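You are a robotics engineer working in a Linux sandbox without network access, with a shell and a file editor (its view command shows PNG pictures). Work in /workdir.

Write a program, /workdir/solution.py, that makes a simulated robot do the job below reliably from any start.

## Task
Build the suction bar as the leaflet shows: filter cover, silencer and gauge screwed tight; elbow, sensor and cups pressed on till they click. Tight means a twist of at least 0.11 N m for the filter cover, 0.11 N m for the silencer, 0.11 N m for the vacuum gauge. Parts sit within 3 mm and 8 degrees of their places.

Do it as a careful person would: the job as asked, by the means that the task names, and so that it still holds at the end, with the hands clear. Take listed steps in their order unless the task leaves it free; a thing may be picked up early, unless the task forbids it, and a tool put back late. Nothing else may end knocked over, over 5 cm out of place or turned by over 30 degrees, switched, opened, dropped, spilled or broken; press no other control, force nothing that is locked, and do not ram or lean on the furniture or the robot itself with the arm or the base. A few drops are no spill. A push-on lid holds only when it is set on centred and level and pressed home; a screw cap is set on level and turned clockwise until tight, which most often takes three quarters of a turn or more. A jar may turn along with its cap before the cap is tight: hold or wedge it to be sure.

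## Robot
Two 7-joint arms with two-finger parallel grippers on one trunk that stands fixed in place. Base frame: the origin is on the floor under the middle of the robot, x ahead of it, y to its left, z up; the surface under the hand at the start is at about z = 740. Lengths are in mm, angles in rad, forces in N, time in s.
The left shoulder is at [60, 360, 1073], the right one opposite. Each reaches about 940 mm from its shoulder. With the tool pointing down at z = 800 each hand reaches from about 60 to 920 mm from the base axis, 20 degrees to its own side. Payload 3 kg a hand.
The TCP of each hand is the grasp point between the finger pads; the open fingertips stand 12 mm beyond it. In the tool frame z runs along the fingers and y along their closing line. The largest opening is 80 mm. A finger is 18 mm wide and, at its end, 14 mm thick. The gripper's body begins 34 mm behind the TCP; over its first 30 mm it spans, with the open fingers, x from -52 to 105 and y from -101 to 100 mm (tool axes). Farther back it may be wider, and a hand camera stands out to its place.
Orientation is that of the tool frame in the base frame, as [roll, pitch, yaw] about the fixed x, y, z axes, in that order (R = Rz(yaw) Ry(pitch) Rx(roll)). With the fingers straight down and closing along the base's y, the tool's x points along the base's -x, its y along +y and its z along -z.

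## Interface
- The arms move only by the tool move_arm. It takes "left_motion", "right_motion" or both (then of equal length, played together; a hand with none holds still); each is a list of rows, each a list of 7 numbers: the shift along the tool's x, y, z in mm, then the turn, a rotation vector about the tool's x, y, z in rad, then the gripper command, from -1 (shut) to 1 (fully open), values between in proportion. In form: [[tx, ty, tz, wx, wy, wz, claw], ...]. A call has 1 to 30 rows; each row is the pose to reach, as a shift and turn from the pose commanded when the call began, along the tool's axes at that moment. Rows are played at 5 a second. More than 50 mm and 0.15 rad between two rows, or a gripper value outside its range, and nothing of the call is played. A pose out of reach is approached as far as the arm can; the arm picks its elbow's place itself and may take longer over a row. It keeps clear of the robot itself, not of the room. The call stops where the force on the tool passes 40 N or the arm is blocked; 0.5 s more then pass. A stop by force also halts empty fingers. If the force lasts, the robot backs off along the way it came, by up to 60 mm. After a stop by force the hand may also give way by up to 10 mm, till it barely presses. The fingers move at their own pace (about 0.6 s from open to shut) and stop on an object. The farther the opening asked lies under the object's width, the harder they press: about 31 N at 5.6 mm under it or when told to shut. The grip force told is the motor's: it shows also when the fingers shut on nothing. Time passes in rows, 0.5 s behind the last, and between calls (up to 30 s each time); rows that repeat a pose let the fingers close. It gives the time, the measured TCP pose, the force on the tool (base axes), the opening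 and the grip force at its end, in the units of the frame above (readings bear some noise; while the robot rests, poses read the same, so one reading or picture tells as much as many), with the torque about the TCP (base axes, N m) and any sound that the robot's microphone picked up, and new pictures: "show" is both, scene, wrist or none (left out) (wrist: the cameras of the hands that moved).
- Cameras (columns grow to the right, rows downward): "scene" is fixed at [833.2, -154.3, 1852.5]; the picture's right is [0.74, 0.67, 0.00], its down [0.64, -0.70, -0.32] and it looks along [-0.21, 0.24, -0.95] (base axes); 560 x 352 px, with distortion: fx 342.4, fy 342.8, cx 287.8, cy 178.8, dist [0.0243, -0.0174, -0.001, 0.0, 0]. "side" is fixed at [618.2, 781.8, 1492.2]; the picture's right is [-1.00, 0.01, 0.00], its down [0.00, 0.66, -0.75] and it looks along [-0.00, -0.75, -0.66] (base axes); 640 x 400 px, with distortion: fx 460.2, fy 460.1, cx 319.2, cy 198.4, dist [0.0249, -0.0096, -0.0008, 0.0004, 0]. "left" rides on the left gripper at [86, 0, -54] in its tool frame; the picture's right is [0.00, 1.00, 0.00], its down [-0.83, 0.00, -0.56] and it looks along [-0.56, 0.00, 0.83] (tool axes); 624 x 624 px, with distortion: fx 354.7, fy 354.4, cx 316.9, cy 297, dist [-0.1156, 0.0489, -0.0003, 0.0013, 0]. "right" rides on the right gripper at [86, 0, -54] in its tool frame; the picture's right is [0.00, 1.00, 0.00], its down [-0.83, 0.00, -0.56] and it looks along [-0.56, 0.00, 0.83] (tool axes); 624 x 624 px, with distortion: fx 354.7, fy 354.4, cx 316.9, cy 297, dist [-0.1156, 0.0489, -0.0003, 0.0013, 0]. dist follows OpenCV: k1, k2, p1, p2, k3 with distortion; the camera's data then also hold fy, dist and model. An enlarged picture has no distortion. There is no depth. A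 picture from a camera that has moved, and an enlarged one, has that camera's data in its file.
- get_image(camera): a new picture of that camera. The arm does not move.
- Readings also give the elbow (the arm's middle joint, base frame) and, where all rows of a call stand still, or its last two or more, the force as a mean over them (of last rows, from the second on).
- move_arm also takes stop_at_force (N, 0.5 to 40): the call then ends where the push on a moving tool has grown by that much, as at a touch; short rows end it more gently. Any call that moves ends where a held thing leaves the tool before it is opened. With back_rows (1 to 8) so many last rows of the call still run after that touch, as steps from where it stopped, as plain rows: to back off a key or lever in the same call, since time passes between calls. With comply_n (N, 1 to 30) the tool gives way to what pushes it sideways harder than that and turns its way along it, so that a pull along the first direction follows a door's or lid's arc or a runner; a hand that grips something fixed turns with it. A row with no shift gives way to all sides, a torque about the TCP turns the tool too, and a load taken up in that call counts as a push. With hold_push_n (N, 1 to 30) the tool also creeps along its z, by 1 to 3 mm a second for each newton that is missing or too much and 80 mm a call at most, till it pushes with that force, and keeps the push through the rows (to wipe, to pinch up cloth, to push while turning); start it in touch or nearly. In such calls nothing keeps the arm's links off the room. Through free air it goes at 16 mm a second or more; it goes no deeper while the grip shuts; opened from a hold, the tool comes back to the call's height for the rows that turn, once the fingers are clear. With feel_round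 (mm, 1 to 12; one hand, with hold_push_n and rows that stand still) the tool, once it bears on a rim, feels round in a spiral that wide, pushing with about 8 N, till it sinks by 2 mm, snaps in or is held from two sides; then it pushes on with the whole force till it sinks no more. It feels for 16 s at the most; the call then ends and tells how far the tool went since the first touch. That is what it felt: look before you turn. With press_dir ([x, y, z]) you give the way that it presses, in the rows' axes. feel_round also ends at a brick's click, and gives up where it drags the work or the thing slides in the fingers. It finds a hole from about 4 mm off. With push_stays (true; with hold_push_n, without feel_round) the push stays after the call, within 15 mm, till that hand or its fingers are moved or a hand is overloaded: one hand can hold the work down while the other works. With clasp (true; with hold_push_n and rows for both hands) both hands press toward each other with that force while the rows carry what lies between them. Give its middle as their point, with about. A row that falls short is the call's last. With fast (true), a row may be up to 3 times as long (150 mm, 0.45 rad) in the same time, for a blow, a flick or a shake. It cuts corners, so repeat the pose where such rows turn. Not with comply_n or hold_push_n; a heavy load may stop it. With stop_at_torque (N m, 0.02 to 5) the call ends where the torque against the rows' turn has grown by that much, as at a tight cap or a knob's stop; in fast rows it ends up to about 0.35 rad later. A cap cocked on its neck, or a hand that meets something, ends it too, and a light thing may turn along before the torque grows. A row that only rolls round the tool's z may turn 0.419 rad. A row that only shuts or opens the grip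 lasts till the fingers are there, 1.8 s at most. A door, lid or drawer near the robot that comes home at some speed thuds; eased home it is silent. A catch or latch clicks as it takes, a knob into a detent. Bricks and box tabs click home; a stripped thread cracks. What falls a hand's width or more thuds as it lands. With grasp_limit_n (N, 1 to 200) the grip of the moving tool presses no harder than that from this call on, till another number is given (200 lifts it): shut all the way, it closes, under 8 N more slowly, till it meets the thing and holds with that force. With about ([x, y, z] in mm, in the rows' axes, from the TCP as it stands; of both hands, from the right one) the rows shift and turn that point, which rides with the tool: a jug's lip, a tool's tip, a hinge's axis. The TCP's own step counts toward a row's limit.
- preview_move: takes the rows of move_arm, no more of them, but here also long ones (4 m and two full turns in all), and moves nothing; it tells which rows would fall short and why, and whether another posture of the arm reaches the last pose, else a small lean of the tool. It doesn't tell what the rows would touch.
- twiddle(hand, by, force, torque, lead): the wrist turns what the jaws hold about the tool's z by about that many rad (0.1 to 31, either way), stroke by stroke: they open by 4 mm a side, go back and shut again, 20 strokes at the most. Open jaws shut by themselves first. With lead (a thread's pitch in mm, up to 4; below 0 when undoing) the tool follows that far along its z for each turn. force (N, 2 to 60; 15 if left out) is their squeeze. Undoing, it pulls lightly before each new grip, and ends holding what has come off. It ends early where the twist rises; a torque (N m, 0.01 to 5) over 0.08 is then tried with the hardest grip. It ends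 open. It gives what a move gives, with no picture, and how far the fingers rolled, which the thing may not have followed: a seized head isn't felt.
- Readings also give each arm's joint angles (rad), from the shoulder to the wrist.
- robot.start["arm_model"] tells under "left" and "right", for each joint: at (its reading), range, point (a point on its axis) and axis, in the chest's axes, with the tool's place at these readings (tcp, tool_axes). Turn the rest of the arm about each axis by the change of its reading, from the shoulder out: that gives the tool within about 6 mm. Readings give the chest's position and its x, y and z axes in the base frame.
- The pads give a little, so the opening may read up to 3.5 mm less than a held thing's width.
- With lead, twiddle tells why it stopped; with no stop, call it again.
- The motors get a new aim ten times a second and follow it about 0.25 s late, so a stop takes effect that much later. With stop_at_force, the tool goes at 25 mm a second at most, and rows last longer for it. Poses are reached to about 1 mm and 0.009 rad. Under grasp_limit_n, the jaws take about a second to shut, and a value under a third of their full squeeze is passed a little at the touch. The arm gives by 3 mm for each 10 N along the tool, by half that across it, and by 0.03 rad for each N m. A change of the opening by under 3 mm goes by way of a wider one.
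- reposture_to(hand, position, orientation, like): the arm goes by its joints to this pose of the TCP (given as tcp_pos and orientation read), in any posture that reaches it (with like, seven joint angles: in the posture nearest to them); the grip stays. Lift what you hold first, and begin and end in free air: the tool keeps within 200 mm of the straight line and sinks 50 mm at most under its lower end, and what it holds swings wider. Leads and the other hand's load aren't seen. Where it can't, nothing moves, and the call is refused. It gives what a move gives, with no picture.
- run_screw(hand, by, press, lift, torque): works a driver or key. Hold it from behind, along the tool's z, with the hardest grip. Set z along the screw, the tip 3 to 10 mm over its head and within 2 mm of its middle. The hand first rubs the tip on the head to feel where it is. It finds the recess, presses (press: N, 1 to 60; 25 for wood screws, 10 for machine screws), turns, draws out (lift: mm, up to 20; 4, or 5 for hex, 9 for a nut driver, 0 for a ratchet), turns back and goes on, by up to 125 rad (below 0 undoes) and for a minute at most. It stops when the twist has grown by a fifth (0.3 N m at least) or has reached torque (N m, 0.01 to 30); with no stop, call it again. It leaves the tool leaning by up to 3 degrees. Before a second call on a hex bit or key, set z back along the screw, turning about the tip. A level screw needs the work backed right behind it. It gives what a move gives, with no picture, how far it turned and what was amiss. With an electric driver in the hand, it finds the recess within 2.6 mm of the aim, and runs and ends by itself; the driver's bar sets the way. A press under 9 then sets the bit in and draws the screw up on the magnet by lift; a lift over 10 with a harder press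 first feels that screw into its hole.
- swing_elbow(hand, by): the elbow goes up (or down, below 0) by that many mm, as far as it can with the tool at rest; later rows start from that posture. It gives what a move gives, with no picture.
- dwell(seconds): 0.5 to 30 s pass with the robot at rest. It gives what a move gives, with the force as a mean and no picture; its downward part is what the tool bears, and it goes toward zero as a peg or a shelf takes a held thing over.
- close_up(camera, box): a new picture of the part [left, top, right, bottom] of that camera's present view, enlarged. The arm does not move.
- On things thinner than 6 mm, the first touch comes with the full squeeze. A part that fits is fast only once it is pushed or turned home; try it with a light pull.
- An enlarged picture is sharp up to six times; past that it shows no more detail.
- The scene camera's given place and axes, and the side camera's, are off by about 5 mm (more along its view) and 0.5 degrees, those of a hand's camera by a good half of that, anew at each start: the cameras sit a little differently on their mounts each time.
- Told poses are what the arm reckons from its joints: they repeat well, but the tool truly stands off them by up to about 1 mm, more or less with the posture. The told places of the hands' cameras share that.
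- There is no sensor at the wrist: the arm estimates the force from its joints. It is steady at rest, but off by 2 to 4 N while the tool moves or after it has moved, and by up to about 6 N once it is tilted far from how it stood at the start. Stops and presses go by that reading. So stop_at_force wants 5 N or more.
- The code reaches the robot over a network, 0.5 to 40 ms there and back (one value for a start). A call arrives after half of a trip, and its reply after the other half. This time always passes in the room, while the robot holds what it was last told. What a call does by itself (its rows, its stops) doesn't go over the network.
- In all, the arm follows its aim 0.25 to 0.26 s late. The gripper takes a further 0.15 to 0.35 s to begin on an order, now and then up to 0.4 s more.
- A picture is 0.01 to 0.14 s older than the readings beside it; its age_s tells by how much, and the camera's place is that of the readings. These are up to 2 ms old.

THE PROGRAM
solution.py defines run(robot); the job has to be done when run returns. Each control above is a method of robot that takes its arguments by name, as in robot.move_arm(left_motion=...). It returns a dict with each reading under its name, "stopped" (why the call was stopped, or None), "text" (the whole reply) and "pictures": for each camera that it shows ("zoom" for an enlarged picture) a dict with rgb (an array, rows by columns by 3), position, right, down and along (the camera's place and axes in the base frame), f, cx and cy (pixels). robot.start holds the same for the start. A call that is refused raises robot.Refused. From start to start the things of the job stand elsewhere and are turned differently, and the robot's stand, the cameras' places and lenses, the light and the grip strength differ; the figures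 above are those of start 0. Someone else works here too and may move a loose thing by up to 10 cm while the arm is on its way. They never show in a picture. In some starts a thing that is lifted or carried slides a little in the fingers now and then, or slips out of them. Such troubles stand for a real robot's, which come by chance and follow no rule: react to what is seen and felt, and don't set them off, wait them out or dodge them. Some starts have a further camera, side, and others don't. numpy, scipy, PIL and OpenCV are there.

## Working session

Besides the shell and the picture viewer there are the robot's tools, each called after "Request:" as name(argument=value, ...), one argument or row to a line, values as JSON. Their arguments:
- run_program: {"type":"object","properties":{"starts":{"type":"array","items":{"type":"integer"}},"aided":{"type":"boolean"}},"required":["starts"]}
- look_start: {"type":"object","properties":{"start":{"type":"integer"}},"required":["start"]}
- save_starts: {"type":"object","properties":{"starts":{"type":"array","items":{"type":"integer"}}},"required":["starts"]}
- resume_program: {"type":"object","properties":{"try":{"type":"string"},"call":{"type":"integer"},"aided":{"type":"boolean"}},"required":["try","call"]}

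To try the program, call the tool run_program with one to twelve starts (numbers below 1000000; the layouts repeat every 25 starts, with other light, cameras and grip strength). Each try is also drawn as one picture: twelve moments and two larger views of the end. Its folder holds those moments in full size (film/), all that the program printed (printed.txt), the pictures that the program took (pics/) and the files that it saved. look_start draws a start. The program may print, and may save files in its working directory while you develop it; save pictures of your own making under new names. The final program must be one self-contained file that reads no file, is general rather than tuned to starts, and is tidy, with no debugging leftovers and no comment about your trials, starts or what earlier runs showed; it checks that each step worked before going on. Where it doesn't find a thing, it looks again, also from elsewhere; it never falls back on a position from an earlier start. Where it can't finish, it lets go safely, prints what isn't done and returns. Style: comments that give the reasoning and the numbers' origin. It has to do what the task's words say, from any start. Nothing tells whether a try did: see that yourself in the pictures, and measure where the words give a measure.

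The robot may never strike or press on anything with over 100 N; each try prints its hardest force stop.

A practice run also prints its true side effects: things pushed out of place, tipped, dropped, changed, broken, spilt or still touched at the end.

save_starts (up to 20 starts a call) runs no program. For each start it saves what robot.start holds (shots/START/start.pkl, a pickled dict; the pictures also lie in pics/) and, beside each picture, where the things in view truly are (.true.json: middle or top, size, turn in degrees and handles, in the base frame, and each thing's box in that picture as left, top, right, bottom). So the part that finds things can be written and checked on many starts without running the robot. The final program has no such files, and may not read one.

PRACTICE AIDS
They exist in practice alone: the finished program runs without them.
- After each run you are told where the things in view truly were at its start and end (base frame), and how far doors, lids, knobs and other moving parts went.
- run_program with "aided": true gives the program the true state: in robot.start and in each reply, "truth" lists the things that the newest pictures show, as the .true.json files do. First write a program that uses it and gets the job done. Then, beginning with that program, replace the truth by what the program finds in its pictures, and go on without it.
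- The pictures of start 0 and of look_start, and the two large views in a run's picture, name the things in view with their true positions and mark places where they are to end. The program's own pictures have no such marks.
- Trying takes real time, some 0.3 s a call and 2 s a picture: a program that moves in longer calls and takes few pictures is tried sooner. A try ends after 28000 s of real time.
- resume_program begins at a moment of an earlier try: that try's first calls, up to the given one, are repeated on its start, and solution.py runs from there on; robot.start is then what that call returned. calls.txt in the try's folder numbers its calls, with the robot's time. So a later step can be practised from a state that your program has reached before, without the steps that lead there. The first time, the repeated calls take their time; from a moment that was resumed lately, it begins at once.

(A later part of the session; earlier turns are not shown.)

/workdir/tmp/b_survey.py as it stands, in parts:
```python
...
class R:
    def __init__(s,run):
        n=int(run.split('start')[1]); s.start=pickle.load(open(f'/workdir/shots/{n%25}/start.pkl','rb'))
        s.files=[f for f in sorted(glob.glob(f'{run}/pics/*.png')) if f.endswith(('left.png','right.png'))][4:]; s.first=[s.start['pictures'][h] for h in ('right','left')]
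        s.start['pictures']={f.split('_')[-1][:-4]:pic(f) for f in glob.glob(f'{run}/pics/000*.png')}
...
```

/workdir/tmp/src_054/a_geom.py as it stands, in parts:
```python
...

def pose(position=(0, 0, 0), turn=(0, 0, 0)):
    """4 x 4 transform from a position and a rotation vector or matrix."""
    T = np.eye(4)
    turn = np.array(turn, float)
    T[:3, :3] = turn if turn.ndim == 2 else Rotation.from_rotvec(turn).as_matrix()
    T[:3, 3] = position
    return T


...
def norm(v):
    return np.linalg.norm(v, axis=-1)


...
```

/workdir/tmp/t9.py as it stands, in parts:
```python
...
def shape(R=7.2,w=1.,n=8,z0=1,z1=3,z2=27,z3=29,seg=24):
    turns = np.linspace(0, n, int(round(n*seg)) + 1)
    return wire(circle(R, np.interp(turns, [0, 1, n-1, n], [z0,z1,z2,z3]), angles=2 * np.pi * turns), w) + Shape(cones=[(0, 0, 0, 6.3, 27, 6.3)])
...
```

View /workdir/tmp/s1.png

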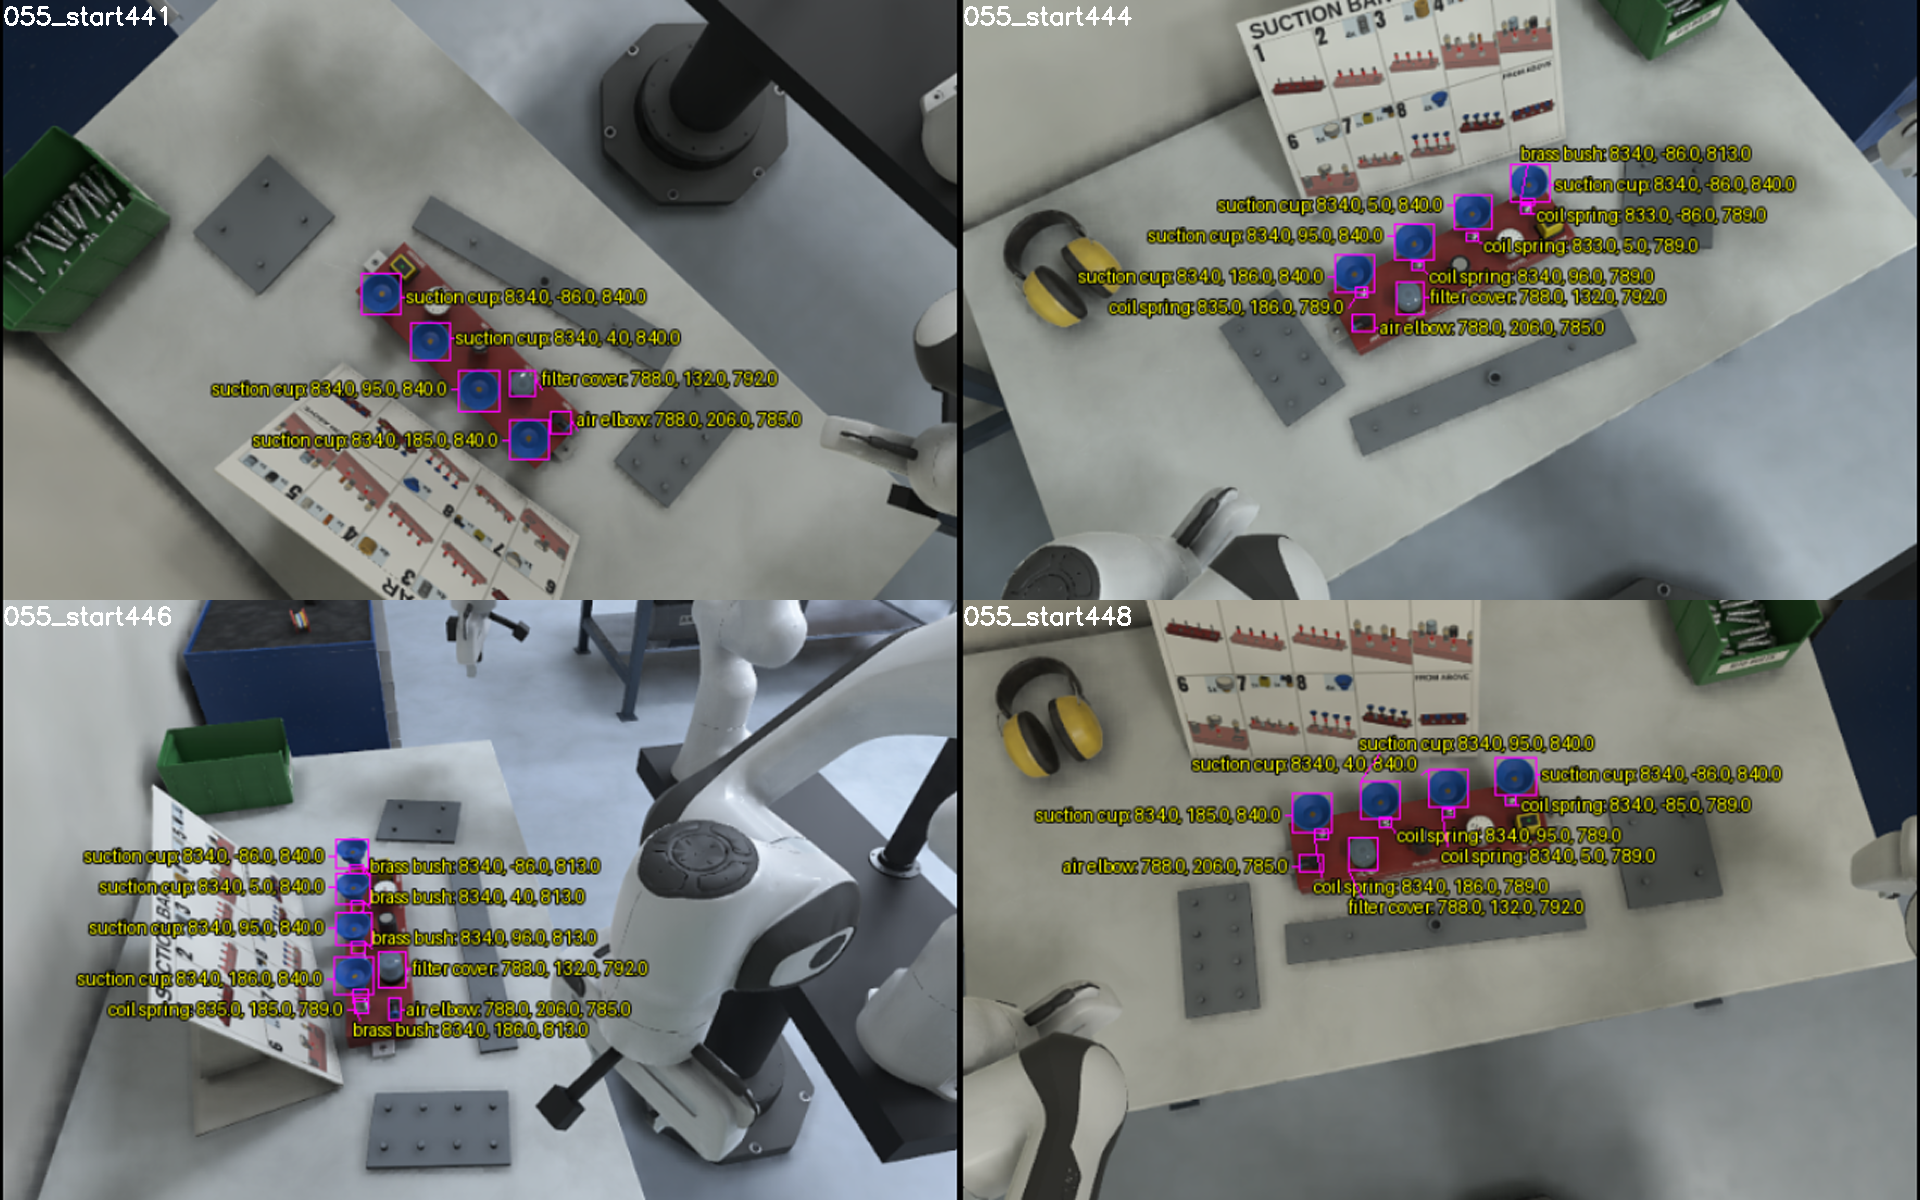

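View /workdir/tmp/s2.png

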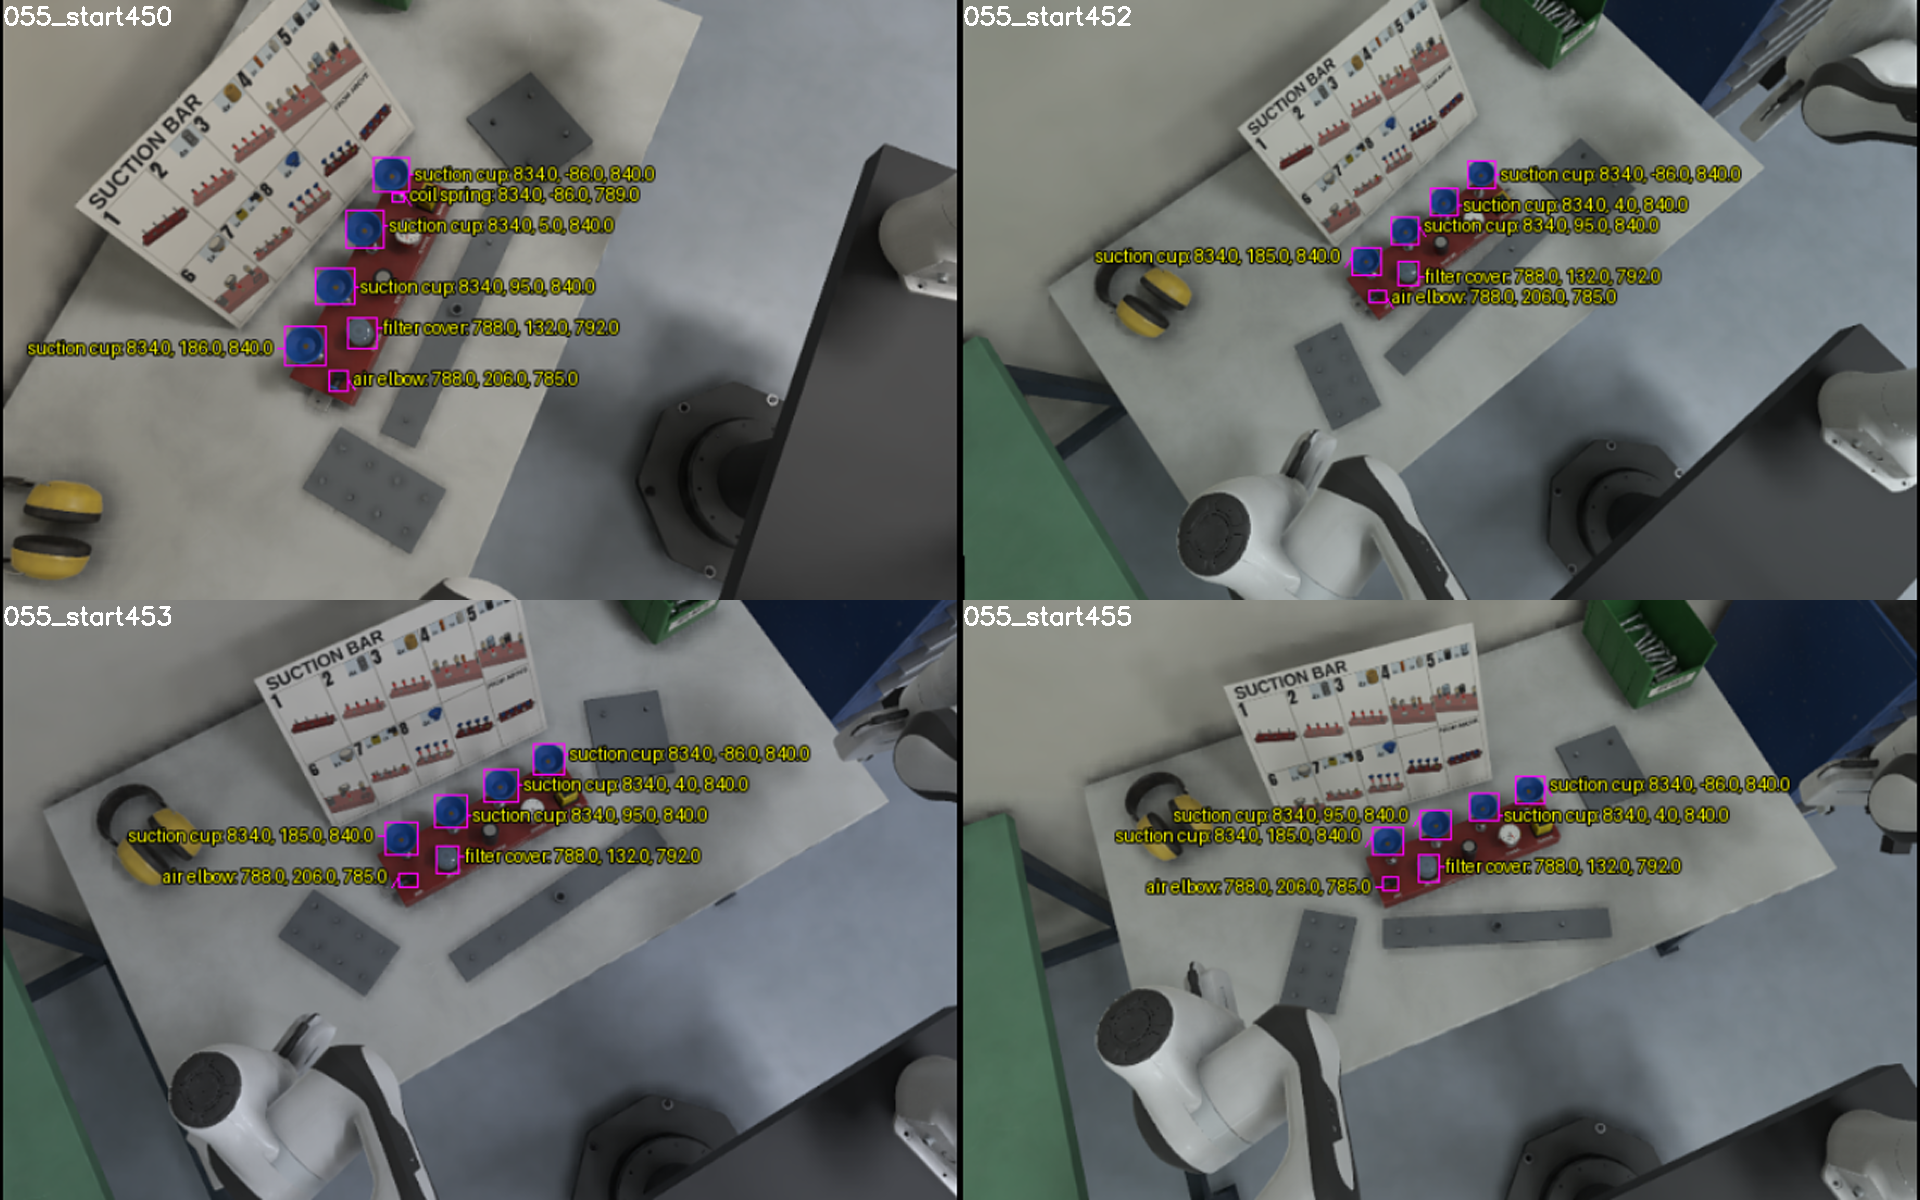

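View /workdir/tmp/s3.png

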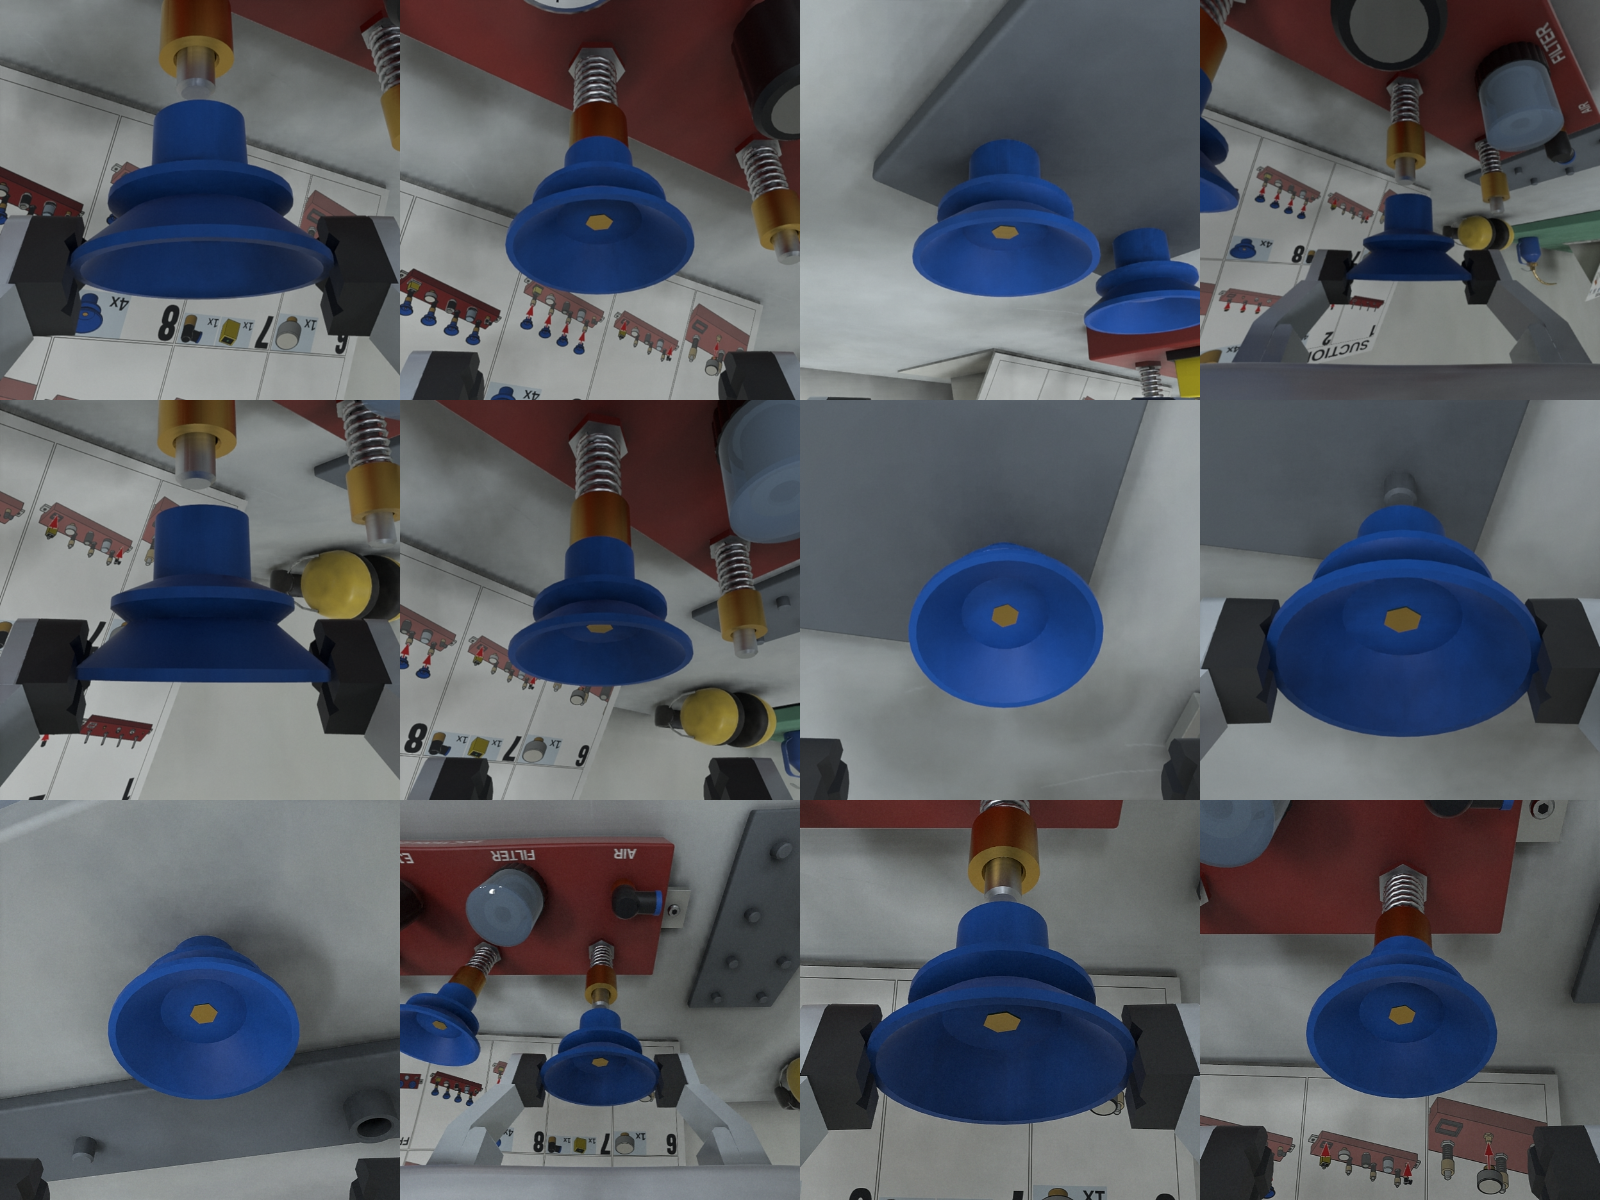

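```bash
cd /workdir && ls runs/054_start335/pics | tail -4; cat runs/054_start335/pics/510_left.json; python - <<'E'
import glob,cv2,numpy as np,os,json
P=dict(sil=(788,50,798),gauge=(788,-32,792),sensor=(788,-100,786))
rows=[]
for d in sorted(glob.glob('runs/054*'))+sorted(glob.glob('runs/055*')):
    fs=sorted(glob.glob(d+'/pics/*.png'),key=lambda f:int(os.path.basename(f).split('_')[0]))[::-1]; row=[]
    for k,p in P.items():
        got=np.zeros((160,160,3),np.uint8)
        for f in fs:
            if 'scene' in f or 'side' in f or not os.path.exists(f[:-4]+'.json'): continue
            j=json.load(open(f[:-4]+'.json')); v=np.array(p)-j['position']; z=v@j['along']
            if z<40 or np.linalg.norm(v)>230: continue
            u=j['cx']+j['f']*(v@j['right'])/z; w=j['cy']+j['f']*(v@j['down'])/z; r=j['f']*30/z; im=cv2.imread(f); H,W=im.shape[:2]
            if min(u,W-u,w,H-w)<0.6*r: continue
            s=80/r; got=cv2.warpAffine(im,np.array([[s,0,80-s*u],[0,s,80-s*w]]),(160,160),flags=cv2.INTER_AREA); got=cv2.convertScaleAbs(got,alpha=1.4)
            cv2.drawMarker(got,(80,80),(0,255,0),0,8); cv2.putText(got,d[-3:]+' #'+os.path.basename(f)[:3],(2,12),0,0.42,(0,255,255),1); break
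        row.append(got)
    rows.append(np.hstack(row))
cv2.imwrite('tmp/s1.png',np.vstack([np.hstack(rows[i:i+4]) for i in range(0,16,4)]))
E
```

```text
511_zoom.json
511_zoom.png
519_zoom.json
519_zoom.png
{"position": [738.6, 185.3, 920.2], "right": [0.0025, 1.0, -0.0037], "down": [0.7394, 0.0006, 0.6733], "along": [0.6733, -0.0044, -0.7394], "f": 354.7, "cx": 316.9, "cy": 297.0, "fy": 354.4, "dist": [-0.1156, 0.0489, -0.0003, 0.0013, 0], "model": "radial", "age_s": 0.032}
```

View /workdir/tmp/s1.png

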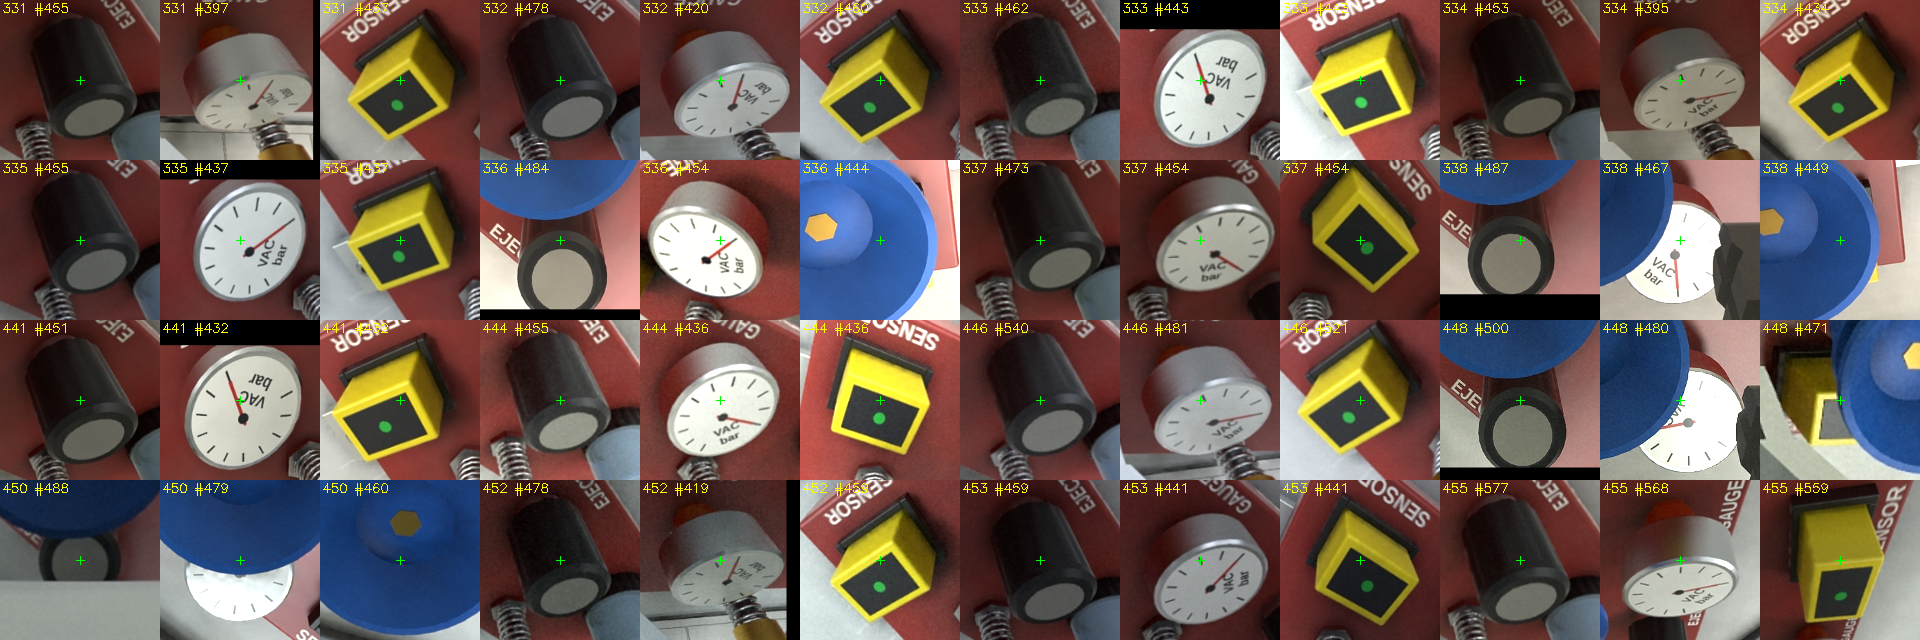

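```bash
cd /workdir && md5sum solution.py tmp/solution_054.py; grep -n "^import\|^from" solution.py; grep -n -i "truth\|open(\|pickle\|imwrite\|imread\|TODO\|debug" solution.py; grep -n "print(" solution.py
```

```text
6fda1f9377327bff5df6fe333009380e  solution.py
6fda1f9377327bff5df6fe333009380e  tmp/solution_054.py
8:import copy
9:import itertools
10:from collections import Counter
11:from dataclasses import dataclass, replace
12:from functools import cached_property
13:from operator import itemgetter
15:import cv2
16:import numpy as np
17:from scipy.optimize import least_squares
18:from scipy.spatial import KDTree
19:from scipy.spatial.distance import cdist
20:from scipy.spatial.transform import Rotation
1684:        for todo, angles in (near, front), (near, above), (far, front), (near, aside), (far, above):
1685:            for part in self.suspects(kind, self.sweep(todo, *angles)):
2024:                print(f"Trouble with the {kind.name}: {trouble}.")
2037:            print(f"Looking again from higher up: {trouble}.")
2055:            print(f"Stopped: {trouble}.")
2057:    print(f"Not fitted: {', '.join(undone)}." if undone else "The suction bar is built.")
```

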